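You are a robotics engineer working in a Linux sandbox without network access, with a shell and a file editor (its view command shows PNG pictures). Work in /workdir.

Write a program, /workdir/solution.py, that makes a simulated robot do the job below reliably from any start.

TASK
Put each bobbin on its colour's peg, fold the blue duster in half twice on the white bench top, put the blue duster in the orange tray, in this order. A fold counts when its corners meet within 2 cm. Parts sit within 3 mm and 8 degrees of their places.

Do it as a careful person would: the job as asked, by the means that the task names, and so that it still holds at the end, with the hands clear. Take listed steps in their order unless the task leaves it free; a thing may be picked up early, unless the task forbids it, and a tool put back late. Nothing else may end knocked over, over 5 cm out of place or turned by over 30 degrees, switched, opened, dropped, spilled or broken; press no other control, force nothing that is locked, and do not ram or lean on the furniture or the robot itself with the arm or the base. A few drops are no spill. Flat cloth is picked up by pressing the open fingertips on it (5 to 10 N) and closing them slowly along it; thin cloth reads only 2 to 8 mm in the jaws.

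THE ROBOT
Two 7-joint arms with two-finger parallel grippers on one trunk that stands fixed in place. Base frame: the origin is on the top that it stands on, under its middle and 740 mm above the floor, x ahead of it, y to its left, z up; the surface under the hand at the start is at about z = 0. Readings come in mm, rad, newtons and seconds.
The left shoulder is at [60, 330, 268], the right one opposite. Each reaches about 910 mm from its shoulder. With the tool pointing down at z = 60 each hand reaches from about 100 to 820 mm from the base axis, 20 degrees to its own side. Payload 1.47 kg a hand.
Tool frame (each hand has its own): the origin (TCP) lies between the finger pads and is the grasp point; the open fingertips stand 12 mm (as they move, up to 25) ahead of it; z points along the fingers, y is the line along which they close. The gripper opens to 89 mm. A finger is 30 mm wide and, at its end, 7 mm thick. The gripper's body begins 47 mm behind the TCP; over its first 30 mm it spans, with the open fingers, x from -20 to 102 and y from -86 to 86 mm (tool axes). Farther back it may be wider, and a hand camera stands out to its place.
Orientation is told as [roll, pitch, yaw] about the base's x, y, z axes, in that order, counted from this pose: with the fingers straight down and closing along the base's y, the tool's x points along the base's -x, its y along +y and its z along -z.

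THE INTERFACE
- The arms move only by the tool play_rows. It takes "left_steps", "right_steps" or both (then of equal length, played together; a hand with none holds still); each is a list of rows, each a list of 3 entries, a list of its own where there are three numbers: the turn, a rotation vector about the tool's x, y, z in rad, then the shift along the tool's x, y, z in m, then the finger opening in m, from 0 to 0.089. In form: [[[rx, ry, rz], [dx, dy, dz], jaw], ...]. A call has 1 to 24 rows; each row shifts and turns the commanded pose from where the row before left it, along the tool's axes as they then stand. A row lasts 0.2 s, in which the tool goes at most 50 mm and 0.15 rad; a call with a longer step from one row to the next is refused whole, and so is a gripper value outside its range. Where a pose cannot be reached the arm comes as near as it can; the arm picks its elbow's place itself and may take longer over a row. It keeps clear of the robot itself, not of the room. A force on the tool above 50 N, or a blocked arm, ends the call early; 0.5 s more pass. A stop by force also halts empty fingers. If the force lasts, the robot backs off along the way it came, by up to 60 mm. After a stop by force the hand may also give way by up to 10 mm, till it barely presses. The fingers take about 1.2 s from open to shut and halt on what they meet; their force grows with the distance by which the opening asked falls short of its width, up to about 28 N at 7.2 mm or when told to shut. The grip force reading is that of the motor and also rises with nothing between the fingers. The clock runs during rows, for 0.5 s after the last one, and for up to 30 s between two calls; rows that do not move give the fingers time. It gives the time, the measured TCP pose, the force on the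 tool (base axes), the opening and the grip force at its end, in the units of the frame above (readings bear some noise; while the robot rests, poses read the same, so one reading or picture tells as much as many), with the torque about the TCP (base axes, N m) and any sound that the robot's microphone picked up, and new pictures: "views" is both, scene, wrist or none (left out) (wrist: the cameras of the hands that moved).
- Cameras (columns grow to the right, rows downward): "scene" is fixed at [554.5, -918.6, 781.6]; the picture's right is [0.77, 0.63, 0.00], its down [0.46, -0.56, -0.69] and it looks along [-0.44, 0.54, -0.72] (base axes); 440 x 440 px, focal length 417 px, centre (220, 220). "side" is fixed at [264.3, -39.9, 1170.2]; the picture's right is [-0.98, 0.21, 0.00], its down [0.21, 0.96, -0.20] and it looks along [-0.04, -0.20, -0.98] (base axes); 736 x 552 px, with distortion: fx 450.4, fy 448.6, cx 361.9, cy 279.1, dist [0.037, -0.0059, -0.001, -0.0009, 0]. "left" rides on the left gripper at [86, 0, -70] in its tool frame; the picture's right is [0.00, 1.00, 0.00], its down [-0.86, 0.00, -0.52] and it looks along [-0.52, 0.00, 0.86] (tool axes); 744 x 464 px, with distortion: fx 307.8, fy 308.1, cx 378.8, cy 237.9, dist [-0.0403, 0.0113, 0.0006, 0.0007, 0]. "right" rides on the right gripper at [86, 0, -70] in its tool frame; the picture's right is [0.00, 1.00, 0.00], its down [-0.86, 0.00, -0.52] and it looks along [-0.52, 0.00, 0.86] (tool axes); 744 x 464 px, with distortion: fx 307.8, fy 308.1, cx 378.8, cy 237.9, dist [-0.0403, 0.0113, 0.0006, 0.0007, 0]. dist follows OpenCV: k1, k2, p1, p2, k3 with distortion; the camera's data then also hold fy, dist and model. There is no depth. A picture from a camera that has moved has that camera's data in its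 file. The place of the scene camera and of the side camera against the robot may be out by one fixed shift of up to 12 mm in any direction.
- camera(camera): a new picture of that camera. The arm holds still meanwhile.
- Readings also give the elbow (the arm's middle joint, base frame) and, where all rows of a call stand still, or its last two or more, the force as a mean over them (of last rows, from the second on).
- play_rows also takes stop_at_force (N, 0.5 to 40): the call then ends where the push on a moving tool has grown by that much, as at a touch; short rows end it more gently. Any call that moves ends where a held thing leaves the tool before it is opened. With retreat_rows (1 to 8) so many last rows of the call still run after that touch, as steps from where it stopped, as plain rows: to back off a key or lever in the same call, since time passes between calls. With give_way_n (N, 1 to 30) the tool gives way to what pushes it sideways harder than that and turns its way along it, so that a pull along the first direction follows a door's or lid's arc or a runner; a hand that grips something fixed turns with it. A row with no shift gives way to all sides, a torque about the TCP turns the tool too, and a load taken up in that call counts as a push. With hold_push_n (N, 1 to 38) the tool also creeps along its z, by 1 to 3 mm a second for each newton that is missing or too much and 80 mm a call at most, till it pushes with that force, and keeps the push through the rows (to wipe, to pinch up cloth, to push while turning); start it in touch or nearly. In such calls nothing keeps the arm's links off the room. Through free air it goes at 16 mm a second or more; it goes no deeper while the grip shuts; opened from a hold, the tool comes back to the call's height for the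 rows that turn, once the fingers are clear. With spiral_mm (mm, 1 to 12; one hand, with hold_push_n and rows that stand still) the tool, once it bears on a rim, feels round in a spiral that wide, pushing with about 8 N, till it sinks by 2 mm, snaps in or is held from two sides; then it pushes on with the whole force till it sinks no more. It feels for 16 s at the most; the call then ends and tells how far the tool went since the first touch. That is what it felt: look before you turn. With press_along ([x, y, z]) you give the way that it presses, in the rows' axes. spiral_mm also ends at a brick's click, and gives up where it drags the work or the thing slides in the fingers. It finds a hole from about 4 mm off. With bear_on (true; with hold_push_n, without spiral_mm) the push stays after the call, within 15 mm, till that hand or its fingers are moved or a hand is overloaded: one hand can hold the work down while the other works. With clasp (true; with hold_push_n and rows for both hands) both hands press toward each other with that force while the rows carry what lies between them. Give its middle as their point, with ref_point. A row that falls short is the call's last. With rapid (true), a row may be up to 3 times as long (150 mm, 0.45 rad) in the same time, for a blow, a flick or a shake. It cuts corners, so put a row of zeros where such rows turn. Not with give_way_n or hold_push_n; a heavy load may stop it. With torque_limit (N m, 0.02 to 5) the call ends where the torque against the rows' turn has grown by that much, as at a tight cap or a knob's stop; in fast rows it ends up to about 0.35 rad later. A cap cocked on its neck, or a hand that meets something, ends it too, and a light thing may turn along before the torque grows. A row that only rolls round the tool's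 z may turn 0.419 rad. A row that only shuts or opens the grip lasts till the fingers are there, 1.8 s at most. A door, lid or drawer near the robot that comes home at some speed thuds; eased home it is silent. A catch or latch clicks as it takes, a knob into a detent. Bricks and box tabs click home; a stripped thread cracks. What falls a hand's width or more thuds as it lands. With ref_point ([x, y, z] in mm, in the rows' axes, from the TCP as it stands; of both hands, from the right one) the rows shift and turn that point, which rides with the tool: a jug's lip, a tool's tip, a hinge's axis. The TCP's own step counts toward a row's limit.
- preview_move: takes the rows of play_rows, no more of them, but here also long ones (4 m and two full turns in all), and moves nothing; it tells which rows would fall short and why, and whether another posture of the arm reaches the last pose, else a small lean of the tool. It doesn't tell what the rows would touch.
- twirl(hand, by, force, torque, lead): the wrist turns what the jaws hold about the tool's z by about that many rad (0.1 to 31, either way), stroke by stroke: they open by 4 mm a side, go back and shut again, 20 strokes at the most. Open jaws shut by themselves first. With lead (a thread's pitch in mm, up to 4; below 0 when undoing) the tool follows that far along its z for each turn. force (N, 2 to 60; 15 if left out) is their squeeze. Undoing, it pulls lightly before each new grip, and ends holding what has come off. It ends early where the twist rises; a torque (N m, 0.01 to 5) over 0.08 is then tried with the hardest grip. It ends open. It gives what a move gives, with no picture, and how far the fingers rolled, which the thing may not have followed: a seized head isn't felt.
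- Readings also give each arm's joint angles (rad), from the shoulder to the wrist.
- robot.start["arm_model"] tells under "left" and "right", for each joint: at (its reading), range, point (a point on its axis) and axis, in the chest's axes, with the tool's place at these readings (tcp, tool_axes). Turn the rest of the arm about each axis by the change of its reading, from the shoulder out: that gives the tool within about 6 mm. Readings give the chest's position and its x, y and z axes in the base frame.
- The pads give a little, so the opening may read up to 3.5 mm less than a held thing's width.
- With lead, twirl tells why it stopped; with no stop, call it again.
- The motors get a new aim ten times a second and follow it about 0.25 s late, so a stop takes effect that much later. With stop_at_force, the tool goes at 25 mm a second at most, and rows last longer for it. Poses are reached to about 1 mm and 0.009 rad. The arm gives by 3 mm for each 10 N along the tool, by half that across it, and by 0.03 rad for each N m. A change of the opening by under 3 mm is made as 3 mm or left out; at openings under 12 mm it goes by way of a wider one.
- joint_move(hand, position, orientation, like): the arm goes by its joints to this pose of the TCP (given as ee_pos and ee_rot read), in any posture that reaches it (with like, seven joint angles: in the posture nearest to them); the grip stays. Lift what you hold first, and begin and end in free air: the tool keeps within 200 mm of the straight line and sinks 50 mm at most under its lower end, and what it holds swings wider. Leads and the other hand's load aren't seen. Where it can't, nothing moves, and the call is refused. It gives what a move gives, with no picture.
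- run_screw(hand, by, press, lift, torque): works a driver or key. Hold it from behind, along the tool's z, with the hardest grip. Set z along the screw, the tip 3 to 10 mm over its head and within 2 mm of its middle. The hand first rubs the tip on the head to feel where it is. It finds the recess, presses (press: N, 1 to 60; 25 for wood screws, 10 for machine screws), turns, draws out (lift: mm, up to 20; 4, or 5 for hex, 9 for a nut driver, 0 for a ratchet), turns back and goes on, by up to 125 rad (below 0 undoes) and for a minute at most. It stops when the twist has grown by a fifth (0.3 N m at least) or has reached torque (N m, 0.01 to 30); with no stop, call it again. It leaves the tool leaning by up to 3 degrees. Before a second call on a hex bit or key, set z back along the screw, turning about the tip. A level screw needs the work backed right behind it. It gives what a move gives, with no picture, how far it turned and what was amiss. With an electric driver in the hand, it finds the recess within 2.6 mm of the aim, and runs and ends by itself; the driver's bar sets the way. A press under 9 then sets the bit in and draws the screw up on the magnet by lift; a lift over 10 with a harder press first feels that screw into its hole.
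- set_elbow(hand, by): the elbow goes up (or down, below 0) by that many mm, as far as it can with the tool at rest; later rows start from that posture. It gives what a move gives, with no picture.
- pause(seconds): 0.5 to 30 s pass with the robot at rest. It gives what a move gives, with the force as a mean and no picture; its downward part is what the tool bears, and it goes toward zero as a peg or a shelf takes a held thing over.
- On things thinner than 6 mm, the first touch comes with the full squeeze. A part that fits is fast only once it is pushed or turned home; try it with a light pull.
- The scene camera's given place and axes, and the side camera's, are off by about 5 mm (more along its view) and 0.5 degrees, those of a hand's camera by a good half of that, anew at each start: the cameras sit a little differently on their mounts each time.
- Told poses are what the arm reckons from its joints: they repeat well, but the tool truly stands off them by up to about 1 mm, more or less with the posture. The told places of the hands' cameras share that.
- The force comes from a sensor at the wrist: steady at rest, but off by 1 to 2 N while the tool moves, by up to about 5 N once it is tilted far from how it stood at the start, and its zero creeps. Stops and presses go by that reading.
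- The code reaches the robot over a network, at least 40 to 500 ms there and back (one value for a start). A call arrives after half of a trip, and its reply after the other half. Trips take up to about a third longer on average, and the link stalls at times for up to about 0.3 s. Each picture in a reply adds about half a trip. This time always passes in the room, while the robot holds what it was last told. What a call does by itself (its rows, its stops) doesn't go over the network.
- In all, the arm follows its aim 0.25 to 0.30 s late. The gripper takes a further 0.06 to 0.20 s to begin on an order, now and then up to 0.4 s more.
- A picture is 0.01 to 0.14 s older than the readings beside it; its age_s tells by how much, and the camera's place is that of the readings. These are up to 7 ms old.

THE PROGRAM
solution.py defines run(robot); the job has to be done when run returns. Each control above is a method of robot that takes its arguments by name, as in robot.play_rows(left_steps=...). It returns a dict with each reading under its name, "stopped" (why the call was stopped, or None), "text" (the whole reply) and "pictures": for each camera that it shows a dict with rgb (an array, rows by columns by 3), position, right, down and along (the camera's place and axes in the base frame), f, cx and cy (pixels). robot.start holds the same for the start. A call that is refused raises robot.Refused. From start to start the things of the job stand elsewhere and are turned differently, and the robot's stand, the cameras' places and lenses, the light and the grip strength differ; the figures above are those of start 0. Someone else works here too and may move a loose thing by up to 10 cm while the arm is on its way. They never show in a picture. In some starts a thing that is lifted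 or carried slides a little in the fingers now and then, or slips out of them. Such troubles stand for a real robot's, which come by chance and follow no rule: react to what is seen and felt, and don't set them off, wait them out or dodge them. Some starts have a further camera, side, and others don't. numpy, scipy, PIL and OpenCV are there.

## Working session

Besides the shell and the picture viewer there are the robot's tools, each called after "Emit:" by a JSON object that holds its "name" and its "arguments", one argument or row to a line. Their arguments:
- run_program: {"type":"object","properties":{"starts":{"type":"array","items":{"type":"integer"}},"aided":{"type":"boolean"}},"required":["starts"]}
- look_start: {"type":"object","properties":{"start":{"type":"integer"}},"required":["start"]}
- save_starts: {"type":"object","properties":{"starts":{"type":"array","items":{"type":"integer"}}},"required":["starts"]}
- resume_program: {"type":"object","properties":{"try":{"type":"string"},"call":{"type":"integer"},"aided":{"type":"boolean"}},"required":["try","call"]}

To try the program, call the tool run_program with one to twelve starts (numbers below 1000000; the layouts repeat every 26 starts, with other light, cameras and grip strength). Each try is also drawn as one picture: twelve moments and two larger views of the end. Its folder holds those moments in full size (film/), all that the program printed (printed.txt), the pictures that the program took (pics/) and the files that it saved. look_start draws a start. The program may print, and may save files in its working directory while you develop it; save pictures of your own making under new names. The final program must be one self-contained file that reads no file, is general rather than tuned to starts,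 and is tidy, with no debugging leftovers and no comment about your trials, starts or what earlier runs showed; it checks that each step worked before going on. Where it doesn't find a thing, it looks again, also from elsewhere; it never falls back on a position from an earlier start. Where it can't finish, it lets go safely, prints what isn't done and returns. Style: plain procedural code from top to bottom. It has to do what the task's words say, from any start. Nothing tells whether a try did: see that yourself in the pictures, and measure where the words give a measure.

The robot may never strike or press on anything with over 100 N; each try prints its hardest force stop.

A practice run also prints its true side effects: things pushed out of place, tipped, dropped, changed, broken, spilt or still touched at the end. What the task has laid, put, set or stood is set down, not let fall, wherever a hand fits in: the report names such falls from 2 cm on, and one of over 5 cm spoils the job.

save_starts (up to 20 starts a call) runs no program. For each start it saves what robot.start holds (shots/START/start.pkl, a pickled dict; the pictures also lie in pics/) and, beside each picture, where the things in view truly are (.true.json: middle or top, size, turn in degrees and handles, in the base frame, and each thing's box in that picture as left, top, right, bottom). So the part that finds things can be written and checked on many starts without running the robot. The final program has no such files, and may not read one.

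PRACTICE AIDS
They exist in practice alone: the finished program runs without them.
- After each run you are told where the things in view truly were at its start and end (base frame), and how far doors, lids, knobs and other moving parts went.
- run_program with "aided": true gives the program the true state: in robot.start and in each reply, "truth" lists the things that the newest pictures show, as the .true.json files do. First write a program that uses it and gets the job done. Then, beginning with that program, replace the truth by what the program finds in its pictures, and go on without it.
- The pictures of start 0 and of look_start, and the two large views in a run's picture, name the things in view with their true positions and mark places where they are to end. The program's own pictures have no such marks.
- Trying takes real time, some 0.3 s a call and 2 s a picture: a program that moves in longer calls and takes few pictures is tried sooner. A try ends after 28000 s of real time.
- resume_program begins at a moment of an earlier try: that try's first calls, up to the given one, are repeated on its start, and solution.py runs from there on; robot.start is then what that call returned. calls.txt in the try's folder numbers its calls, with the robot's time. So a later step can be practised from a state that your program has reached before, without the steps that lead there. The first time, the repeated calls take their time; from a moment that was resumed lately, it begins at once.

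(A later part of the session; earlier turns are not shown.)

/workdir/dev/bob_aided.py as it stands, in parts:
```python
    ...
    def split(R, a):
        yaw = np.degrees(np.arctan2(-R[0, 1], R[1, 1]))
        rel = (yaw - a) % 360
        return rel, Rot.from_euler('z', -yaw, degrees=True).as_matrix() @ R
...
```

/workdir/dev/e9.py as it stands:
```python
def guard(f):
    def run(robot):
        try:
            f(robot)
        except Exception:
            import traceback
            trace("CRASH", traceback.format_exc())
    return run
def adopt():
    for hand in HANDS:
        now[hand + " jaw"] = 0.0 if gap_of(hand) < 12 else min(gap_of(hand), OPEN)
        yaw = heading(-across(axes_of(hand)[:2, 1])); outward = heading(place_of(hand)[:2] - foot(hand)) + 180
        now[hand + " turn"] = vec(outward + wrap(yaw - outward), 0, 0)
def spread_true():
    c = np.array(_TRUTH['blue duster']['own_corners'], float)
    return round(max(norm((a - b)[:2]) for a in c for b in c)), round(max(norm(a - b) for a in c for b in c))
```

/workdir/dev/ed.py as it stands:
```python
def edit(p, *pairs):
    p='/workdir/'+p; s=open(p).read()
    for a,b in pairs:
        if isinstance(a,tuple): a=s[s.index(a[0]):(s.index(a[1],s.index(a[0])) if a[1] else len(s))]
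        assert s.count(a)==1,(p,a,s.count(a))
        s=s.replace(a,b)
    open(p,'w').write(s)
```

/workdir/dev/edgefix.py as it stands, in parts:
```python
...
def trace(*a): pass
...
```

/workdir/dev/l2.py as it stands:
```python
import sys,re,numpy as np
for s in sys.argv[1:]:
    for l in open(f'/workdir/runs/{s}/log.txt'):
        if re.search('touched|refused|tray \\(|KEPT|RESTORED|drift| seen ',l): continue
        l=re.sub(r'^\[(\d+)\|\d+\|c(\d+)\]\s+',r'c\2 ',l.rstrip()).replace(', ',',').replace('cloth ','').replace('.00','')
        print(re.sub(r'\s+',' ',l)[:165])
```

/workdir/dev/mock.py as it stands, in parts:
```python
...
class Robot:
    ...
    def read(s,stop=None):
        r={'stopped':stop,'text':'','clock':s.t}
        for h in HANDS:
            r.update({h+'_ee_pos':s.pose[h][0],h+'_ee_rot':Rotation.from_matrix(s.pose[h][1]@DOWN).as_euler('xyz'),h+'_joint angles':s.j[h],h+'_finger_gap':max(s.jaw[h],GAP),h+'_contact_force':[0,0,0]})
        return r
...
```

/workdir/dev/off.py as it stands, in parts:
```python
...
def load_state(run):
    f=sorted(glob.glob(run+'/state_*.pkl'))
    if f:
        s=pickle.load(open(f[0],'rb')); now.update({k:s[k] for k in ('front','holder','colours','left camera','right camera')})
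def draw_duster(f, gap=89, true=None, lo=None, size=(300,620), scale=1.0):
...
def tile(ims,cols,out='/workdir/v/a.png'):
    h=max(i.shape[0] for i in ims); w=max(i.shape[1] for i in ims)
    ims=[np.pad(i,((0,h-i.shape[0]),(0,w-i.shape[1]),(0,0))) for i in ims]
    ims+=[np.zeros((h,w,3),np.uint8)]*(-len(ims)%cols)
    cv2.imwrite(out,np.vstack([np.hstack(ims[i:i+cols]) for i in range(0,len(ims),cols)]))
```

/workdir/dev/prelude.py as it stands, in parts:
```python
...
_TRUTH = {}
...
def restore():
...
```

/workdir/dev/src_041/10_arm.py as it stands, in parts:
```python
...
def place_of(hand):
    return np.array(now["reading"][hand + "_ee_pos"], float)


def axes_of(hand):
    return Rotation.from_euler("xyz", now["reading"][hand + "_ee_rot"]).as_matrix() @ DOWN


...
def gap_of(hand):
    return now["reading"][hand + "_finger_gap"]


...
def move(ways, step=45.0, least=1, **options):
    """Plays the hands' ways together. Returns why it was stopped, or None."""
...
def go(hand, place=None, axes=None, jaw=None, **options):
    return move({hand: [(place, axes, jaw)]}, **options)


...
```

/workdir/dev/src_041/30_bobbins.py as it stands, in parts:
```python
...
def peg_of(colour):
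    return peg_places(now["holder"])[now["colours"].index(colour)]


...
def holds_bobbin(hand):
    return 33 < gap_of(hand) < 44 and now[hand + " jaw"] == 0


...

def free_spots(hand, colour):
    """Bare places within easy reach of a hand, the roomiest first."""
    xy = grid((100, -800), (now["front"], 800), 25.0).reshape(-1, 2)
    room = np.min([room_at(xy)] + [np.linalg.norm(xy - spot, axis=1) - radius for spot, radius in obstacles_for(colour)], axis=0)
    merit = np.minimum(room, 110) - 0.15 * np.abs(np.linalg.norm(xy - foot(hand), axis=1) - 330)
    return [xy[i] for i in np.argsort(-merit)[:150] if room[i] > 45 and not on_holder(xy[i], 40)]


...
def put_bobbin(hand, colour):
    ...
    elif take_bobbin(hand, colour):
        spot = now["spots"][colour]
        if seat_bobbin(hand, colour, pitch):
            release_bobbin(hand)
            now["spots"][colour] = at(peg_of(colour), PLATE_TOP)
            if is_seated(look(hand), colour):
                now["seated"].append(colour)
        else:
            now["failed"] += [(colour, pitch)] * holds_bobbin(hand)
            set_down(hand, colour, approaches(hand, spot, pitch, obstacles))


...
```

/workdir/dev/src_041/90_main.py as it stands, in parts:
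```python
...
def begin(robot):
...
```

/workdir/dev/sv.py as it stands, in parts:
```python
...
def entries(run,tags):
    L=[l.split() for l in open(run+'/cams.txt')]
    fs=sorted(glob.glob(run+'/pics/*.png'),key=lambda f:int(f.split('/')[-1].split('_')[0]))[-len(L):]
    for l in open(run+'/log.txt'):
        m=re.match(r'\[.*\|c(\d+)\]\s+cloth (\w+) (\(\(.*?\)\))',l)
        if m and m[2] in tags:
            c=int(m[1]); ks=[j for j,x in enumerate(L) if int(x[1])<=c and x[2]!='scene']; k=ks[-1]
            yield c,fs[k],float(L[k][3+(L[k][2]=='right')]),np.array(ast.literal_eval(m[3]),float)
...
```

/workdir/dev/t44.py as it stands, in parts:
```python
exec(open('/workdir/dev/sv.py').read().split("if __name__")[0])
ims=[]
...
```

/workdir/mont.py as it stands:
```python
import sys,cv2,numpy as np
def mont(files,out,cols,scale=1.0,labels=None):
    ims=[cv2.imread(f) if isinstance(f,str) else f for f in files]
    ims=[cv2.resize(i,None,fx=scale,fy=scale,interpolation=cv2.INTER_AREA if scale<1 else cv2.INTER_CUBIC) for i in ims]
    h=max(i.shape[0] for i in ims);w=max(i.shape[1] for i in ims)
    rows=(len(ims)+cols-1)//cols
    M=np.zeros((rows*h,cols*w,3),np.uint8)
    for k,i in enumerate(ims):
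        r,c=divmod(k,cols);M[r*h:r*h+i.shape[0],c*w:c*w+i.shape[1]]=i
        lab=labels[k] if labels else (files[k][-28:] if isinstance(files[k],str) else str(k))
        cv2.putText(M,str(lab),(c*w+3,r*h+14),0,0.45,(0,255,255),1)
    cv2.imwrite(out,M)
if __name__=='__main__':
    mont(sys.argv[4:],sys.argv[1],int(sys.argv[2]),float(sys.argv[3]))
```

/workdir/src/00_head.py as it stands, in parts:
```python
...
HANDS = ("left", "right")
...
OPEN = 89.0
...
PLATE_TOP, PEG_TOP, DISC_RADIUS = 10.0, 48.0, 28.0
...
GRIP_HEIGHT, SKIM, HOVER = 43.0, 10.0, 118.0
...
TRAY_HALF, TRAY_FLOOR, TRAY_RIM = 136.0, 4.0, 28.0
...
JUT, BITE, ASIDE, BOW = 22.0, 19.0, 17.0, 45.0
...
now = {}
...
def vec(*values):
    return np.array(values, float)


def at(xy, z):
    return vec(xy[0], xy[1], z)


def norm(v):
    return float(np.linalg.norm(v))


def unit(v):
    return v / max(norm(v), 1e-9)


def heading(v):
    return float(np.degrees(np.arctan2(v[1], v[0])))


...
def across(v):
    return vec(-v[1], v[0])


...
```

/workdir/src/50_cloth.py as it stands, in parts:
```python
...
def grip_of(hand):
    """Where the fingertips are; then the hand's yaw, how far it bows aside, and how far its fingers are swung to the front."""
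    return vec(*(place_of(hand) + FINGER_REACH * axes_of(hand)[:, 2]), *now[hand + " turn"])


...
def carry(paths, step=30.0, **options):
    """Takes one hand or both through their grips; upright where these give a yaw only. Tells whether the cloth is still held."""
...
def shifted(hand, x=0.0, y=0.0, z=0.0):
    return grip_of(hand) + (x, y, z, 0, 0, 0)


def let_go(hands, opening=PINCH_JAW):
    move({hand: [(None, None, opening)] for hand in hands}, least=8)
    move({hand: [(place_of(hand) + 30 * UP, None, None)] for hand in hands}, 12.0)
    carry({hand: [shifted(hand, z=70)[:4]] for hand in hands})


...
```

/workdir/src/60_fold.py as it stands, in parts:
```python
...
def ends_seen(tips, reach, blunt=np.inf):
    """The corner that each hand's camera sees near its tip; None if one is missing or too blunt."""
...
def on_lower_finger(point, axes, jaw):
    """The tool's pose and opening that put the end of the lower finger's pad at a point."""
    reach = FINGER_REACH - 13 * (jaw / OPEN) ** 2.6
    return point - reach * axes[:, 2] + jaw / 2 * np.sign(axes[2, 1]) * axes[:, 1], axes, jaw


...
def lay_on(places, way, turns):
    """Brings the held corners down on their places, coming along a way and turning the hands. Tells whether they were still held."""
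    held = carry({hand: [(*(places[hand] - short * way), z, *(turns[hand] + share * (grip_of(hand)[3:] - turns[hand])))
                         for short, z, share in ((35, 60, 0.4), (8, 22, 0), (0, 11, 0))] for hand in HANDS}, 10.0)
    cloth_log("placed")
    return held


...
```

```bash
cd /workdir; cat dev/sv.py dev/pk.py; for s in 54 55 60 62 69 70; do echo == $s; grep -A4 "cloth placed" runs/042_start$s/log.txt | grep "cloth" | sed -n '1,12p' | sed 's/|[0-9]*|/|/; s/, /,/g' | awk '/0\.2[0-9]/' | head -3 | cut -c1-170; done
```

```text
"""sv.py RUN [start:call ...]  rectified survey pictures with the true corners"""
exec(open('/workdir/dev/off.py').read())
import re,ast
def trace(*a): pass
def entries(run,tags):
    L=[l.split() for l in open(run+'/cams.txt')]
    fs=sorted(glob.glob(run+'/pics/*.png'),key=lambda f:int(f.split('/')[-1].split('_')[0]))[-len(L):]
    for l in open(run+'/log.txt'):
        m=re.match(r'\[.*\|c(\d+)\]\s+cloth (\w+) (\(\(.*?\)\))',l)
        if m and m[2] in tags:
            c=int(m[1]); ks=[j for j,x in enumerate(L) if int(x[1])<=c and x[2]!='scene']; k=ks[-1]
            yield c,fs[k],float(L[k][3+(L[k][2]=='right')]),np.array(ast.literal_eval(m[3]),float)
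if __name__=='__main__':
    ims=[]; sc=float(os.environ.get('SC',0.6)); cols=int(os.environ.get('COLS',4))
    for a in sys.argv[2:]:
        st,*calls=a.split(':'); run=f'/workdir/runs/{sys.argv[1]}_start{st}'; load_state(run)
        for i,(c,f,gap,T) in enumerate(entries(run,('survey','trailing') if calls else ('survey',))):
            if (calls and str(c) not in calls[0].split(',')) or (not calls and i==0): continue
            im,d=draw_duster(f,gap,T,size=(400,560),scale=sc); im[:16]=255; cv2.putText(im,f'{st} c{c}',(2,12),0,0.45,(0,0,255),1); ims.append(im)
    tile(ims,cols)
"""pk.py RUN call[:x,y,w] ... the picture returned by that call (log numbering)"""
import sys,glob,cv2,numpy as np
run='/workdir/runs/'+sys.argv[1]
L=[l.split() for l in open(run+'/cams.txt')]
fs=sorted(glob.glob(run+'/pics/*.png'),key=lambda f:int(f.split('/')[-1].split('_')[0]))[-len(L):]
if len(sys.argv)==2: print(' '.join(l[1]+l[2][0] for l in L)); sys.exit()
ims=[]
for a in sys.argv[2:]:
    c,*z=a.split(':'); k=max(i for i,l in enumerate(L) if int(l[1])<=int(c)); im=cv2.imread(fs[k])
    if z:
        x,y,w=map(int,z[0].split(',')); im=cv2.getRectSubPix(im,(w,int(w*0.75)),(x,y))
    s=min(520/im.shape[1],390/im.shape[0]); im=cv2.resize(im,None,fx=s,fy=s,interpolation=cv2.INTER_CUBIC)
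    im=np.clip(255*(im/255.)**0.8*1.1,0,255).astype(np.uint8); cv2.putText(im,L[k][1],(4,16),0,0.6,(0,0,255),1); ims.append(im)
H=max(i.shape[0] for i in ims); ims=[np.pad(i,((0,H-i.shape[0]),(0,520-i.shape[1]),(0,0))) for i in ims]
n=2 if len(ims)==4 else min(3,len(ims)); ims+=[ims[0]*0]*(-len(ims)%n)
cv2.imwrite('/workdir/v/a.png',np.vstack([np.hstack(ims[i:i+n]) for i in range(0,len(ims),n)]))
== 54
[522|c294]    cloth placed ((459,-220,1),(454,-225,24),(457,-215,26),(457,-225,7)) 0.24 top 36 l=[290,-194,11]/4.0 r=[441,-206,12]/2.9
[528|c298]    cloth left ((466,-221,1),(443,-233,24),(464,-221,9),(469,-223,9)) 0.23 top 38 l=[290,-194,11]/4.0 r=[465,-294,121]/30.0
[550|c311]    cloth survey ((466,-221,1),(447,-235,18),(465,-221,7),(469,-224,7)) 0.23 top 41
== 55
[990|c546]    cloth placed ((417,-225,22),(420,-231,11),(420,-234,1),(416,-231,21)) 0.26 top 23 l=[247,-209,11]/2.4 r=[405,-213,11]/2.9
[996|c550]    cloth left ((414,-244,13),(443,-230,10),(437,-234,1),(409,-244,16)) 0.26 top 31 l=[247,-209,11]/2.4 r=[429,-301,121]/29.5
[1022|c562]    cloth survey ((419,-243,3),(443,-230,9),(438,-234,1),(416,-245,3)) 0.26 top 23
== 60
[545|c307]    cloth placed ((456,-210,1),(449,-217,25),(449,-214,24),(457,-211,8)) 0.24 top 27 l=[287,-196,11]/6.5 r=[434,-201,11]/2.8
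[550|c311]    cloth left ((457,-210,1),(444,-232,7),(446,-230,5),(458,-211,5)) 0.24 top 27 l=[287,-195,11]/6.5 r=[459,-289,121]/30.1
[572|c323]    cloth survey ((458,-209,1),(455,-230,6),(453,-229,1),(460,-211,4)) 0.26 top 17
== 62
[467|c300]    cloth placed ((490,-204,1),(485,-214,26),(485,-206,26),(490,-210,6)) 0.24 top 27 l=[317,-190,11]/4.4 r=[469,-196,11]/2.8
[472|c304]    cloth left ((491,-205,1),(484,-220,17),(489,-216,2),(490,-210,2)) 0.24 top 27 l=[317,-190,11]/4.4 r=[494,-283,120]/30.4
[494|c317]    cloth survey ((491,-205,1),(485,-220,16),(489,-216,2),(490,-210,2)) 0.25 top 24
== 69
[495|c333]    cloth placed ((495,-198,23),(498,-206,3),(498,-205,1),(492,-207,21)) 0.24 top 31 l=[324,-181,11]/2.7 r=[480,-187,11]/2.7
[500|c337]    cloth left ((489,-209,6),(496,-206,3),(498,-205,1),(480,-213,2)) 0.24 top 33 l=[324,-181,10]/2.7 r=[506,-275,121]/29.9
[521|c350]    cloth survey ((487,-214,3),(497,-205,3),(498,-205,1),(478,-220,1)) 0.24 top 41
== 70
[521|c326]    cloth placed ((495,-207,1),(486,-218,23),(487,-212,23),(496,-212,6)) 0.24 top 28 l=[317,-190,10]/11.6 r=[475,-201,11]/3.2
[526|c330]    cloth left ((495,-207,1),(489,-214,21),(492,-217,8),(496,-211,6)) 0.25 top 28 l=[317,-189,10]/11.6 r=[500,-289,121]/30.0
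[545|c343]    cloth survey ((495,-207,1),(487,-211,20),(493,-216,4),(496,-212,3)) 0.25 top 29
```

```bash
cd /workdir; cat build.py; ls dev; sed -n '318,330p' runs/042_start63/calls.txt | cut -c1-150; cat dev/ed.py
```

```text
import sys, glob, re
src = ''.join(open(f).read() for f in sorted(glob.glob('/workdir/src/*.py')))
if sys.argv[1:] == ['final']:
    import ast
    drop = set()
    for node in ast.walk(ast.parse(src)):
        if isinstance(node, ast.Expr) and isinstance(node.value, ast.Call) and getattr(node.value.func, 'id', '') in ('trace', 'truth_log', 'keep', 'cloth_log'):
            drop |= set(range(node.lineno, node.end_lineno + 1))
    src = ''.join(l for i, l in enumerate(src.splitlines(True), 1) if i not in drop)
else:
    src += open('/workdir/dev/prelude.py').read() + ''.join('\n' + open(f).read() for f in sys.argv[1:] if f.endswith('.py'))
    import pickle, zlib, base64, os
    for f in sys.argv[1:]:
        if f.endswith('.pkl'):
            s = pickle.load(open(f, 'rb')); s.pop('room', None)
            calls = [l.split() for l in open(os.path.dirname(f) + '/calls.txt') if l[0].isdigit()]
            if '_clock' not in s:
                tag = os.path.basename(f)[6:-4]
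                line = [l for l in open(os.path.dirname(f) + '/log.txt') if 'KEPT ' + tag in l][0]
                t = float(line[1:].split('|')[0])
                s['_tag'], s['_clock'] = tag, max(float(c[1]) for c in calls if float(c[1]) < t + 0.8)
            print(f, 'call', [(c[0], c[1], c[3]) for c in calls if abs(float(c[1]) - s['_clock']) < 0.25])
            src += '_STATES.append(%r)\n' % base64.b64encode(zlib.compress(pickle.dumps(s))).decode()
compile(src, 'solution.py', 'exec')
open('/workdir/solution.py', 'w').write(src)
print(len(src.splitlines()), 'lines')
bob_aided.py
ch.py
curl.py
e1.py
e10.py
e2.py
e3.py
e4.py
e5.py
e6.py
e7.py
e8.py
e9.py
ears.py
ed.py
edgefix.py
ev.py
kin0.py
l2.py
l3.py
l4.py
l5.py
l6.py
lg.py
lib0.py
mock.py
mv.py
off.py
pk.py
prelude.py
pv.py
rel.py
src_013
src_033
src_035
src_038
src_039
src_040
src_041
st.py
sv.py
t1.py
t10.py
t11.py
t12.py
t13.py
t14.py
t15.py
t16.py
t17.py
t18.py
t19.py
t2.py
t20.py
t21.py
t22.py
t23.py
t24.py
t3.py
t30.py
t31.py
t32.py
t4.py
t40.py
t41.py
t42.py
t43.py
t44.py
t45.py
t5.py
t6.py
t7.py
t8.py
t9.py
vis0.py
x1.py
x10.py
x11.py
x12.py
x13.py
x2.py
x3.py
x4.py
x5.py
x6.py
x7.py
x8.py
x9.py
y1.py
318 536.7 s play_rows
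319 536.9 s camera
320 537.2 s camera
321 537.5 s camera
322 541.2 s play_rows
323 541.3 s camera
324 543.1 s play_rows
325 544.8 s play_rows
326 546.6 s play_rows
327 546.7 s camera
328 550.4 s play_rows
329 551.8 s play_rows
330 553.1 s play_rows
def edit(p, *pairs):
    p='/workdir/'+p; s=open(p).read()
    for a,b in pairs:
        if isinstance(a,tuple): a=s[s.index(a[0]):(s.index(a[1],s.index(a[0])) if a[1] else len(s))]
        assert s.count(a)==1,(p,a,s.count(a))
        s=s.replace(a,b)
    open(p,'w').write(s)
```

```bash
cd /workdir; python3 dev/l2.py 042_start64 | grep -v "holder\|survey" | tail -48 | cut -c1-150
```

```text
c120 lifted 40.80
c126 truth over peg (-15,-547,90) 0 peg [ -15.7 -547.1] H (18,-554,24) 76
c127 lowered [-0.2 0.7 -0.2] (-1.50,0.40,2.10)
c130 seated black ([ -16.1 -546.7],0.62) [ -15.7 -547.1]
c130 bobbin green [ 354.7 -633.7 0. ] pitch -15
c133 take green [ 354.7 -633.7 0. ] ([ 354. -633.3 0. ],0.87)
c135 take green [ 354. -633.3 0. ] ([ 354. -633.1 0. ],0.85)
c137 skim [ 353.4 -632.9 53.1] [ 147.2 -535.6 53.1] 89
c139 lifted 40.80
c144 truth over peg (67,-497,90) 0 peg [ 66.5 -497.5] H (18,-554,24) 76
c145 lowered [0.3 0.5 0.1] (-0.40,0,-2.20)
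c148 seated green ([ 66.1 -498.4],0.98) [ 66.5 -497.5]
c148 bobbin white [ 358.6 -446.6 0. ] pitch 0
c152 take white [ 358.6 -446.6 0. ] ([ 357.7 -446. 0. ],0.86)
c154 take white [ 357.7 -446. 0. ] ([ 358. -445.7 0. ],0.60)
c156 skim [ 357.7 -444.8 52.6] [ 122.6 -649.9 52.6] 112.80
c158 lifted 40.80
c163 truth over peg (50,-564,90) 0 peg [ 50.1 -564. ] H (18,-554,24) 76
c164 lowered [ 0.5 1.4 -0.2] (-0.20,0.50,-2)
c167 seated white ([ 50. -564.2],0.60) [ 50.1 -564. ]
c171 search red None None
c173 search red ([ 22. -606.6 10. ],0.69) [ 33.8 -632.2 -60. ]
c173 bobbin red [ 22. -606.6 10. ] pitch 0
c176 take red [ 22. -606.6 10. ] ([ 47.9 -600.2 10. ],0.44)
c178 bobbin red [ 41.5 -604.8 10. ] pitch 0
c181 take red [ 41.5 -604.8 10. ] ([ 40.7 -599.6 10. ],0.53)
c183 take red [ 40.7 -599.6 10. ] ([ 49.2 -594.7 10. ],0.48)
c185 bobbin red [ 41.3 -605.9 10. ] pitch 0
c188 take red [ 41.3 -605.9 10. ] None
c190 bobbin red [ 40.5 -604.3 10. ] pitch 0
c193 take red [ 40.5 -604.3 10. ] ([ 39.6 -599.2 10. ],0.57)
c195 take red [ 39.6 -599.2 10. ] ([ 50.8 -595.6 10. ],0.47)
c197 bobbin red [ 41.2 -606.3 10. ] pitch 0
c200 take red [ 41.2 -606.3 10. ] ([ 44.6 -598.8 10. ],0.50)
c202 take red [ 44.6 -598.8 10. ] ([ 48.9 -595.4 10. ],0.45)
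c204 bobbin red [ 41.8 -606.1 10. ] pitch 0
c207 take red [ 41.8 -606.1 10. ] ([ 39.1 -598.7 10. ],0.54)
c209 take red [ 39.1 -598.7 10. ] ([ 50.6 -595.2 10. ],0.49)
c211 bobbin red [ 41.2 -606.2 10. ] pitch 0
c214 take red [ 41.2 -606.2 10. ] ([ 42.5 -598.4 10. ],0.54)
c216 take red [ 42.5 -598.4 10. ] ([ 48.5 -595. 10. ],0.49)
c218 bobbin red [ 41.1 -606.1 10. ] pitch 0
c221 take red [ 41.1 -606.1 10. ] ([ 44.6 -598.5 10. ],0.53)
c223 take red [ 44.6 -598.5 10. ] ([ 47.5 -595.3 10. ],0.48)
c225 bobbin red [ 41.3 -605.7 10. ] pitch 0
c228 take red [ 41.3 -605.7 10. ] None
c231 GAVE UP these bobbins are not on their pegs: red
c236 END (277,277)
```

```bash
cd /workdir; python3 dev/l2.py 042_start64 | grep -v "survey" | grep -n -i -B1 -A1 "red" | sed -n '1,50p' | cut -c1-170; python3 dev/pk.py 042_start64
```

```text
4-c18 calibration [-1.5 -1.7 1.6 0.1 0.4 0.1] [ 17.2 -555.6 76. ] 0.09
5:c18 spots {red: [ 164.7 -563.4 0. ],yellow: [ 366.3 -723.9 0. ],green: [ 354.7 -633.7 0. ],blue: [ 165.7 -733.4 0. ],white: [ 358.6 -446.6 0. ],black: [ 249.9 -408.4
6-c18 bobbin yellow [ 366.3 -723.9 0. ] pitch -15
--
13-c33 truth over peg (1,-481,89) 0 peg [ 0.5 -481.2] H (18,-554,24) 76
14:c34 lowered [ 0.2 -0.4 12.7] (-0.60,-0.70,-1.70)
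15-c37 seated yellow ([ 0.6 -481.1],0.97) [ 0.5 -481.2]
16:c37 bobbin red [ 164.7 -563.4 0. ] pitch 0
17:c40 take red [ 164.7 -563.4 0. ] ([ 164.9 -563.1 0. ],0.93)
18:c42 take red [ 164.9 -563.1 0. ] ([ 164.8 -563.1 0. ],0.88)
19-c44 skim [ 164.8 -563.3 53.2] [ 122.3 -662.6 53.2] 94.53
--
21-c49 holder [ 17. -555.5 76. ] 126
22:c50 STOPPED play_rows stopped in row 1 (right hand): the held thing left the tool; the commanded pose is now the measured one (379.50,446.20,399.80) (0,0.20,-0.10) (
23-c51 holder [ 17.2 -555.4 75.9] 139
24:c56 search red None None
25:c58 search red ([ 18. -602.9 10. ],0.51) [ 29.5 -625.7 -55.8]
26:c62 stand up red [ 29.5 -625.7 -55.8] None
27:c66 search red None None
28:c68 search red ([ 17. -605.5 10. ],0.55) [ 29.6 -625.8 -56. ]
29:c72 stand up red [ 29.6 -625.8 -56. ] None
30:c76 search red None None
31:c78 search red ([ 17.4 -605.9 10. ],0.51) [ 29.7 -625.5 -54.1]
32:c82 stand up red [ 29.7 -625.5 -54.1] None
33:c86 search red None None
34:c88 search red ([ 17.9 -603.6 10. ],0.60) [ 30. -625.4 -54.7]
35:c92 stand up red [ 30. -625.4 -54.7] None
36-c92 bobbin blue [ 165.7 -733.4 0. ] pitch 0
--
43-c106 truth over peg (-32,-612,89) 0 peg [ -32.1 -613. ] H (18,-554,24) 76
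44:c107 lowered [-0.4 -0.2 8.8] (-0.70,0.50,-0.40)
45-c110 seated blue ([ -31.9 -613.4],0.89) [ -32.1 -613. ]
--
53-c126 truth over peg (-15,-547,90) 0 peg [ -15.7 -547.1] H (18,-554,24) 76
54:c127 lowered [-0.2 0.7 -0.2] (-1.50,0.40,2.10)
55-c130 seated black ([ -16.1 -546.7],0.62) [ -15.7 -547.1]
--
63-c144 truth over peg (67,-497,90) 0 peg [ 66.5 -497.5] H (18,-554,24) 76
64:c145 lowered [0.3 0.5 0.1] (-0.40,0,-2.20)
65-c148 seated green ([ 66.1 -498.4],0.98) [ 66.5 -497.5]
--
73-c163 truth over peg (50,-564,90) 0 peg [ 50.1 -564. ] H (18,-554,24) 76
74:c164 lowered [ 0.5 1.4 -0.2] (-0.20,0.50,-2)
75-c167 seated white ([ 50. -564.2],0.60) [ 50.1 -564. ]
76:c171 search red None None
77:c173 search red ([ 22. -606.6 10. ],0.69) [ 33.8 -632.2 -60. ]
78:c173 bobbin red [ 22. -606.6 10. ] pitch 0
79:c176 take red [ 22. -606.6 10. ] ([ 47.9 -600.2 10. ],0.44)
80:c178 bobbin red [ 41.5 -604.8 10. ] pitch 0
81:c181 take red [ 41.5 -604.8 10. ] ([ 40.7 -599.6 10. ],0.53)
6r 8r 11r 14r 16r 18r 22r 24r 31r 33r 37r 40r 42r 49r 51r 56r 58r 62r 66r 68r 72r 76r 78r 82r 86r 88r 92r 95r 97r 104r 106r 110r 114r 116r 124r 126r 130r 133r 135r 142r 144r 148r 152r 154r 161r 163r 167r 171r 173r 176r 178r 181r 183r 185r 188r 190r 193r 195r 197r 200r 202r 204r 207r 209r 211r 214r 216r 218r 221r 223r 225r 228r 230r
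```

```bash
cd /workdir; python3 dev/pk.py 042_start64 51:378,300,300 176:378,260,300 181:378,260,300 183:378,260,300 178 230; grep -i "red" runs/042_start64/printed.txt | head; sed -n 45,53p runs/042_start64/calls.txt
```

```text
Stopped, as these bobbins are not on their pegs: red. Not done: the red bobbin on its peg, the duster folded twice and in the tray
45 77.5 s play_rows
46 79.3 s play_rows
47 80.6 s joint_move
48 80.8 s preview_move
49 81.0 s camera
50 82.3 s play_rows
51 82.5 s camera
52 84.5 s play_rows
53 86.1 s play_rows
```

View /workdir/v/a.png

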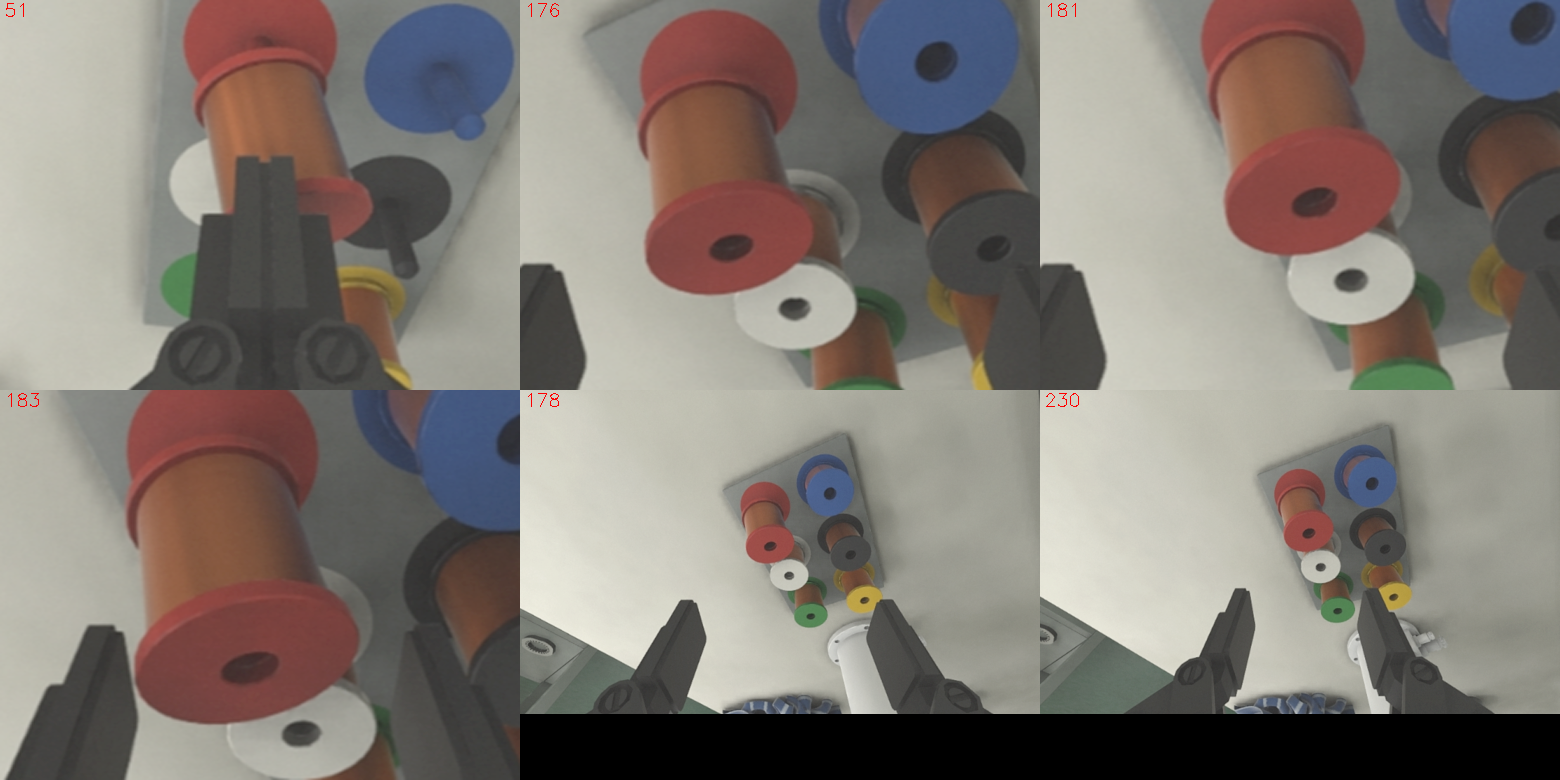

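```bash
cd /workdir; cp -r src dev/src_042; python3 - <<'E'
exec(open('dev/ed.py').read())
edit('src/30_bobbins.py',
('''def free_spots(hand, colour):''','''def take_off_peg(hand, colour):
    """After a slip over the peg, grips again above it, where the bobbin may hang askew on its tip."""
    if not holds_bobbin(hand) and norm(place_of(hand)[:2] - peg_of(colour)) < 15:
        go(hand, jaw=OPEN)
        if not go(hand, at(peg_of(colour), PEG_TOP + 34), step=6.0, stop_at_force=5):
            go(hand, jaw=0.0)
        go(hand, at(place_of(hand), HOVER), step=10.0)


def free_spots(hand, colour):'''),
('''            now["failed"] += [(colour, pitch)] * holds_bobbin(hand)
''','''            now["failed"] += [(colour, pitch)] * holds_bobbin(hand)
            take_off_peg(hand, colour)
'''))
E
cat > dev/z0.py <<'E'
def snap(tag):
    now["robot"].camera(camera="right")
    d = _TRUTH.get('blue duster')
    trace("   cloth", tag, np.array(d['own_corners']).round().astype(int).tolist(), d['lies_open'], 'top', int(d['top_z']),
          *[f"{h[0]}={(place_of(h) + 25 * axes_of(h)[:, 2]).round().astype(int).tolist()}/{gap_of(h)}" for h in HANDS if now[h + ' jaw'] < 70], now['reading']['right_contact_force'])
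def start2(robot):
    begin(robot); restore()
    now["left jaw"] = now["right jaw"] = 0.0
    now["left turn"], now["right turn"] = vec(0, 0, 0), vec(240, -30, -20)
    top = min(now["tray"][1] - TRAY_HALF + 5, 10)
    now["duster y"] = top - 120
    left, right = grip_of("left"), grip_of("right")
    span, x = right[0] - left[0], right[0]
    bite = ASIDE - (right[1] - left[1]) / 0.7
    tips = ends_seen({"left": vec(x - span, top - 230), "right": vec(x + BITE, top - 230)}, 80)
    trace("start", span, bite, tips)
    return tips, span, bite
E
cat > dev/z1.py <<'E'
@guard
def run(robot):
    tips, span, bite = start2(robot)
    ahead = unit(tips["right"] - tips["left"])
    place = tips["right"] - 19 * ahead + 16 * across(ahead)
    lay_on({"left": place - (span - 1) * ahead + (0.7 * bite - ASIDE) * across(ahead), "right": place}, -across(ahead),
                  {"left": vec(heading(ahead), 0, 0), "right": vec(275, -BOW, 0)})
    snap("placed")
    hand = "right"
    for out, jaw in ((0, 15.0), (0, 30.0), (12, 30.0), (12, 30.0), (12, 30.0)):
        axes = axes_of(hand)
        end = place_of(hand) - on_lower_finger(np.zeros(3), axes, now[hand + " jaw"])[0]
        move({hand: [on_lower_finger(end - at(out * unit(axes[:2, 2]), 0), axes, jaw)]}, least=3)
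        snap(f"out{out}_{jaw:.0f}")
    carry({hand: [shifted(hand, z=25)]}); snap("up")
    carry({hand: [shifted(hand, 0, -90, 75)]}); snap("away")
    let_go(["left"], 40.0); snap("left")
E
python3 build.py dev/e9.py dev/z0.py dev/z1.py runs/042_start63/state_folds1_2_287.pkl
```

```text
runs/042_start63/state_folds1_2_287.pkl call [('286', '479.8', 'joint_move'), ('287', '480.0', 'camera')]
1949 lines
```

Emit:
{"name": "resume_program", "arguments": {
  "try": "042_start63",
  "call": 318,
  "aided": true
}}

```text
start 63: the program ran to its end; ended at 560 s after 24 calls; force stops 0; side effects: none; picture: runs/043_start63/film.png
truly, at the start (base frame, mm): bobbin holder middle [225.0, -561.0, 24.0], turned -120.0 degrees; red wire bobbin middle [206.0, -213.0, 23.0], turned -19.0 degrees; white wire bobbin middle [433.0, -327.0, 23.0], turned -70.0 degrees; green wire bobbin middle [466.0, -480.0, 23.0], turned -24.0 degrees; blue wire bobbin middle [292.0, -388.0, 23.0], turned 125.0 degrees; black wire bobbin middle [329.0, -310.0, 23.0], turned 125.0 degrees; yellow wire bobbin middle [452.0, -582.0, 23.0], turned 40.0 degrees; blue duster middle [326.0, -79.0, 21.0], its own corners [[310.0, -102.0, 1.0], [213.0, -52.0, 8.0], [370.0, -63.0, 1.0], [417.0, -200.0, 17.0]], 24% lying open; white bench top top [160.0, -110.0, 0.0], turned 90.0 degrees; cloth tray top [310.0, 275.0, 4.0], turned 90.0 degrees; orange tray middle [310.0, 275.0, 14.0], turned 90.0 degrees
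truly, at the end (base frame, mm): bobbin holder middle [224.0, -561.0, 24.0], turned -120.0 degrees; red wire bobbin middle [229.0, -486.0, 33.0], turned -100.0 degrees; white wire bobbin middle [195.0, -545.0, 33.0], turned -129.0 degrees; green wire bobbin middle [160.0, -603.0, 33.0], turned -80.0 degrees; blue wire bobbin middle [288.0, -519.0, 33.0], turned 120.0 degrees; black wire bobbin middle [253.0, -579.0, 33.0], turned 70.0 degrees; yellow wire bobbin middle [219.0, -637.0, 33.0], turned 10.0 degrees; blue duster middle [424.0, -131.0, 5.0], its own corners [[484.0, -234.0, 4.0], [520.0, -220.0, 9.0], [521.0, -217.0, -3.0], [472.0, -237.0, 1.0]], 25% lying open; white bench top top [160.0, -110.0, 0.0], turned 90.0 degrees; cloth tray top [310.0, 275.0, 4.0], turned 90.0 degrees
```

```bash
cd /workdir; cat runs/043_start63/log.txt | sed 's/, /,/g' | cut -c1-190; python3 dev/pk.py 043_start63
```

```text
[537|1297|c0] RESTORED folds1_2 479.80 536.70
[537|1302|c2] ends 512.27 {left: ([ 309.2 -197.5],1.84),right: ([ 504.1 -195.1],5.35)}
[537|1304|c3]    cloth ends ((470,-140,127),(504,-185,11),(503,-194,1),(465,-147,128)) 0.25 top 130 l=[308,-109,116]/2.5 r=[466,-124,116]/2.8
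[537|1304|c3] start 157.86 38.08 {left: [ 309.2 -197.5],right: [ 504.1 -195.1]}
[541|1327|c5]    cloth placed ((497,-192,20),(504,-194,10),(505,-198,1),(496,-201,19)) 0.23 top 35 l=[327,-172,11]/2.5 r=[485,-179,10]/2.8
[541|1329|c6]    cloth placed ((497,-192,20),(503,-193,11),(505,-198,1),(495,-201,20)) 0.23 top 35 l=[327,-172,11]/2.5 r=[485,-179,10]/2.8 (-2.20,1.40,1.20)
[543|1340|c8]    cloth out0_15 ((496,-192,21),(503,-194,10),(504,-199,1),(489,-202,15)) 0.23 top 41 l=[326,-172,10]/2.5 r=[480,-180,15]/14.8 (-0.50,0.80,-0.50)
[545|1349|c10]    cloth out0_30 ((495,-192,22),(503,-194,10),(504,-199,1),(489,-203,16)) 0.23 top 40 l=[326,-172,10]/2.5 r=[474,-181,20]/29.7 (-0.30,0.90,-0.40)
[546|1357|c12]    cloth out12_30 ((497,-195,17),(509,-195,7),(505,-199,1),(488,-205,13)) 0.23 top 40 l=[326,-172,10]/2.5 r=[487,-180,20]/29.7 (-0.40,0.90,-0.40)
[548|1365|c14]    cloth out12_30 ((490,-207,4),(518,-193,7),(507,-198,1),(480,-216,1)) 0.24 top 33 l=[326,-172,10]/2.5 r=[498,-178,21]/29.7 (-1.30,1.00,-0.50)
[550|1374|c16]    cloth out12_30 ((490,-213,10),(530,-193,7),(517,-198,0),(479,-221,4)) 0.25 top 33 l=[326,-172,10]/2.5 r=[510,-177,21]/29.7 (-1.20,1.00,-0.70)
[551|1382|c18]    cloth up ((490,-212,27),(530,-192,31),(519,-200,-3),(481,-220,19)) 0.25 top 39 l=[326,-172,10]/2.5 r=[510,-177,45]/29.7 (-0.60,1.00,-0.50)
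[553|1392|c20]    cloth away ((478,-238,11),(519,-220,9),(521,-217,-2),(469,-241,7)) 0.25 top 36 l=[326,-172,10]/2.5 r=[510,-267,121]/29.7 (-0.30,1.00,-0.20)
[559|1415|c24]    cloth left ((484,-234,4),(520,-220,9),(521,-217,-3),(472,-237,1)) 0.25 top 40 l=[326,-172,110]/40.0 r=[510,-267,121]/29.7 (-0.40,1.10,-0.60)
1l 2r 3s 5s 6r 8r 10r 12r 14r 16r 18r 20r 24r
```

```bash
cd /workdir; python3 dev/pk.py 043_start63 2:378,280,460 6:378,280,460 10:378,280,460 14:378,280,460 16:378,280,460 18:378,280,460
```

```text
(no output)
```

View /workdir/v/a.png

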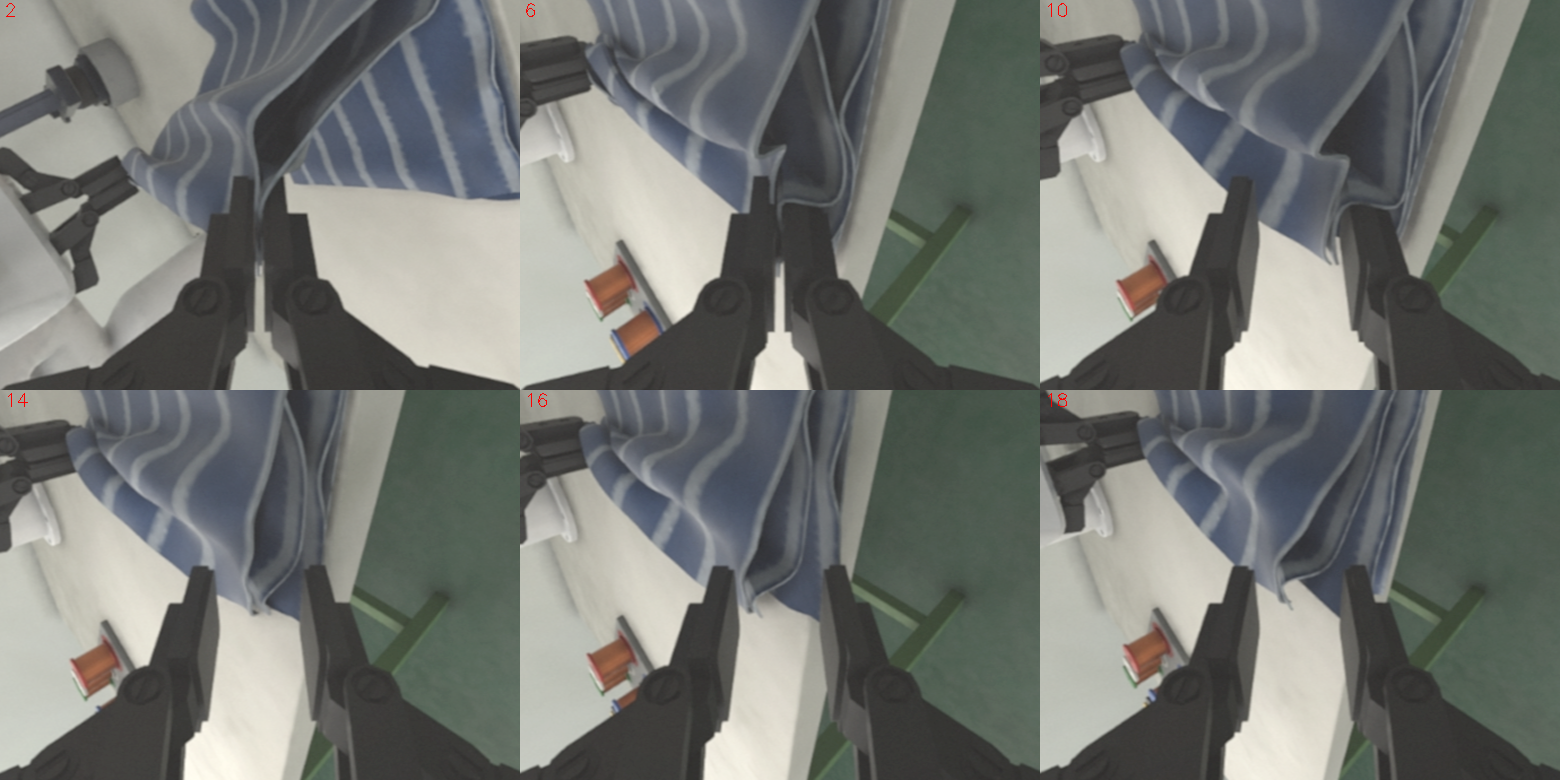

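```bash
cd /workdir; cat > dev/z1.py <<'E'
def draw(hand, rise_share, length=36):
    for out in (0, length):
        axes = axes_of(hand)
        end = place_of(hand) - on_lower_finger(np.zeros(3), axes, now[hand + " jaw"])[0]
        move({hand: [on_lower_finger(end - at(out * unit(axes[:2, 2]), -out * rise_share), axes, 30.0)]}, least=5)
    snap("drawn")
@guard
def run(robot):
    tips, span, bite = start2(robot)
    ahead = unit(tips["right"] - tips["left"])
    place = tips["right"] - P[0] * ahead + P[1] * across(ahead)
    places = {"left": place - (span - 1) * ahead + (0.7 * bite - ASIDE) * across(ahead), "right": place}
    turns = {"left": vec(heading(ahead), 0, 0), "right": vec(P[4], -BOW, 0)}
    way = -across(ahead)
    carry({hand: [(*(places[hand] - short * way), z, *(turns[hand] + share * (grip_of(hand)[3:] - turns[hand])))
                         for short, z, share in ((35, 60, 0.4), (8, P[2] + 11, 0), (0, P[2] if hand == "right" else 11, 0))] for hand in HANDS}, 10.0)
    snap("placed")
    draw("right", P[3])
    carry({"right": [shifted("right", 10, 0, 60)]})
    let_go(["left"], 40.0); snap("left")
E
cat > dev/zb.sh <<'E'
echo "P = ($1)" > dev/zp.py; python3 build.py dev/e9.py dev/z0.py dev/zp.py dev/${2:-z1}.py ${3:-runs/042_start63/state_folds1_2_287.pkl} > /dev/null
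E
cat > dev/zl.sh <<'E'
d=$(ls -d runs/* | tail -1); echo $d; grep -v "RESTORED\| ends \|start \|placed.*[0-9]$" $d/log.txt | sed 's/, /,/g; s/   cloth//' | cut -c1-170
E
sh dev/zb.sh "12,28,17,0.5,275"
```

```text
(no output)
```

Emit:
{"name": "resume_program", "arguments": {
  "try": "042_start63",
  "call": 318,
  "aided": true
}}

```text
start 63: the program ran to its end; ended at 553 s after 13 calls; force stops 0; side effects: none; picture: runs/044_start63/film.png
truly, at the start (base frame, mm): bobbin holder middle [225.0, -561.0, 24.0], turned -120.0 degrees; red wire bobbin middle [206.0, -213.0, 23.0], turned -19.0 degrees; white wire bobbin middle [433.0, -327.0, 23.0], turned -70.0 degrees; green wire bobbin middle [466.0, -480.0, 23.0], turned -24.0 degrees; blue wire bobbin middle [292.0, -388.0, 23.0], turned 125.0 degrees; black wire bobbin middle [329.0, -310.0, 23.0], turned 125.0 degrees; yellow wire bobbin middle [452.0, -582.0, 23.0], turned 40.0 degrees; blue duster middle [326.0, -79.0, 21.0], its own corners [[310.0, -102.0, 1.0], [213.0, -52.0, 8.0], [370.0, -63.0, 1.0], [417.0, -200.0, 17.0]], 24% lying open; white bench top top [160.0, -110.0, 0.0], turned 90.0 degrees; cloth tray top [310.0, 275.0, 4.0], turned 90.0 degrees; orange tray middle [310.0, 275.0, 14.0], turned 90.0 degrees
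truly, at the end (base frame, mm): bobbin holder middle [224.0, -561.0, 24.0], turned -120.0 degrees; red wire bobbin middle [229.0, -486.0, 33.0], turned -100.0 degrees; white wire bobbin middle [195.0, -545.0, 33.0], turned -129.0 degrees; green wire bobbin middle [160.0, -603.0, 33.0], turned -80.0 degrees; blue wire bobbin middle [288.0, -519.0, 33.0], turned 120.0 degrees; black wire bobbin middle [253.0, -579.0, 33.0], turned 70.0 degrees; yellow wire bobbin middle [219.0, -637.0, 33.0], turned 10.0 degrees; blue duster middle [412.0, -109.0, 6.0], its own corners [[499.0, -201.0, 4.0], [504.0, -188.0, 7.0], [502.0, -195.0, 1.0], [484.0, -210.0, 1.0]], 24% lying open; white bench top top [160.0, -110.0, 0.0], turned 90.0 degrees; cloth tray top [310.0, 275.0, 4.0], turned 90.0 degrees
```

```bash
cd /workdir; sh dev/zl.sh
```

```text
runs/044_start63
[541|43|c5]  placed ((504,-180,26),(502,-188,11),(503,-195,1),(502,-190,26)) 0.24 top 43 l=[334,-160,10]/2.5 r=[492,-167,17]/2.8 (-1.10,1.10,-0.20)
[545|60|c8]  drawn ((496,-197,8),(501,-188,12),(502,-195,1),(488,-204,1)) 0.24 top 33 l=[333,-160,10]/2.5 r=[517,-166,44]/30.0 (-0.70,0.30,-0.20)
[553|91|c13]  left ((499,-201,4),(504,-188,7),(502,-195,1),(484,-210,1)) 0.24 top 42 l=[334,-160,110]/39.5 r=[526,-166,104]/30.0 (-0.50,0.90,-0.50)
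```

```bash
cd /workdir; sed -n '/def draw_duster/,/^def tile/p' dev/off.py; cat > dev/fv.py <<'E'
"""fv.py RUN start:call ... close rectified view of the folded duster"""
exec(open('/workdir/dev/sv.py').read().split("if __name__")[0])
ims=[]
for a in sys.argv[1:]:
    r,st,c0=a.split(':'); run=f'/workdir/runs/{r}_start{st}'; load_state(run if glob.glob(run+'/state*') else f'/workdir/runs/042_start{st}')
    for c,f,gap,T in entries(run,('survey',)):
        if str(c)!=c0: continue
        im,d=draw_duster(f,gap,T,size=(300,300),scale=1.3); im[:16]=255; cv2.putText(im,f'{st} c{c}',(2,12),0,0.45,(0,0,255),1); ims.append(im)
tile(ims,4)
E
python3 dev/fv.py 042:54:311 042:55:562 042:60:323 042:62:317 042:63:340 042:69:350 042:70:343
```

```text
def draw_duster(f, gap=89, true=None, lo=None, size=(300,620), scale=1.0):
    hand='left' if 'left' in f else 'right'
    v=loadview(f,gap,now.get(hand+' camera',np.zeros(6))); d=see_duster(v)
    mid=d['middle'] if d else v['tcp'][:2]
    lo=mid-np.array(size)/2 if lo is None else np.array(lo,float)
    xy=grid(lo,lo+np.array(size)-0.01,1/scale); c,seen=sample(v,xy,3.0)
    im=np.ascontiguousarray(np.clip(c[...,::-1]*1.2,0,255).astype(np.uint8))
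    px=lambda p:(int(round((p[1]-lo[1])*scale)),int(round((p[0]-lo[0])*scale)))
    if d:
        for p,h in zip(d['outline'][::2],d['hidden'][::2]): cv2.circle(im,px(p),0,(0,0,0) if h else (0,255,255),-1)
        for k in d['corners']:
            col=(0,200,0) if k['score']>0.35 else (0,0,255)
            cv2.putText(im,'%d'%(100*k['score']),px(k['tip']-k['inward']*14+vec(4,-8)),0,0.45,col,1)
    for t in (true if true is not None else []): cv2.circle(im,px(t),4+int(np.clip(t[2],0,60)/6),(255,0,255),1)
    cv2.putText(im,f.split('runs/')[-1].replace('/pics','').replace('start',''),(2,12),0,0.4,(0,0,0),1)
    return im,d
def tile(ims,cols,out='/workdir/v/a.png'):
```

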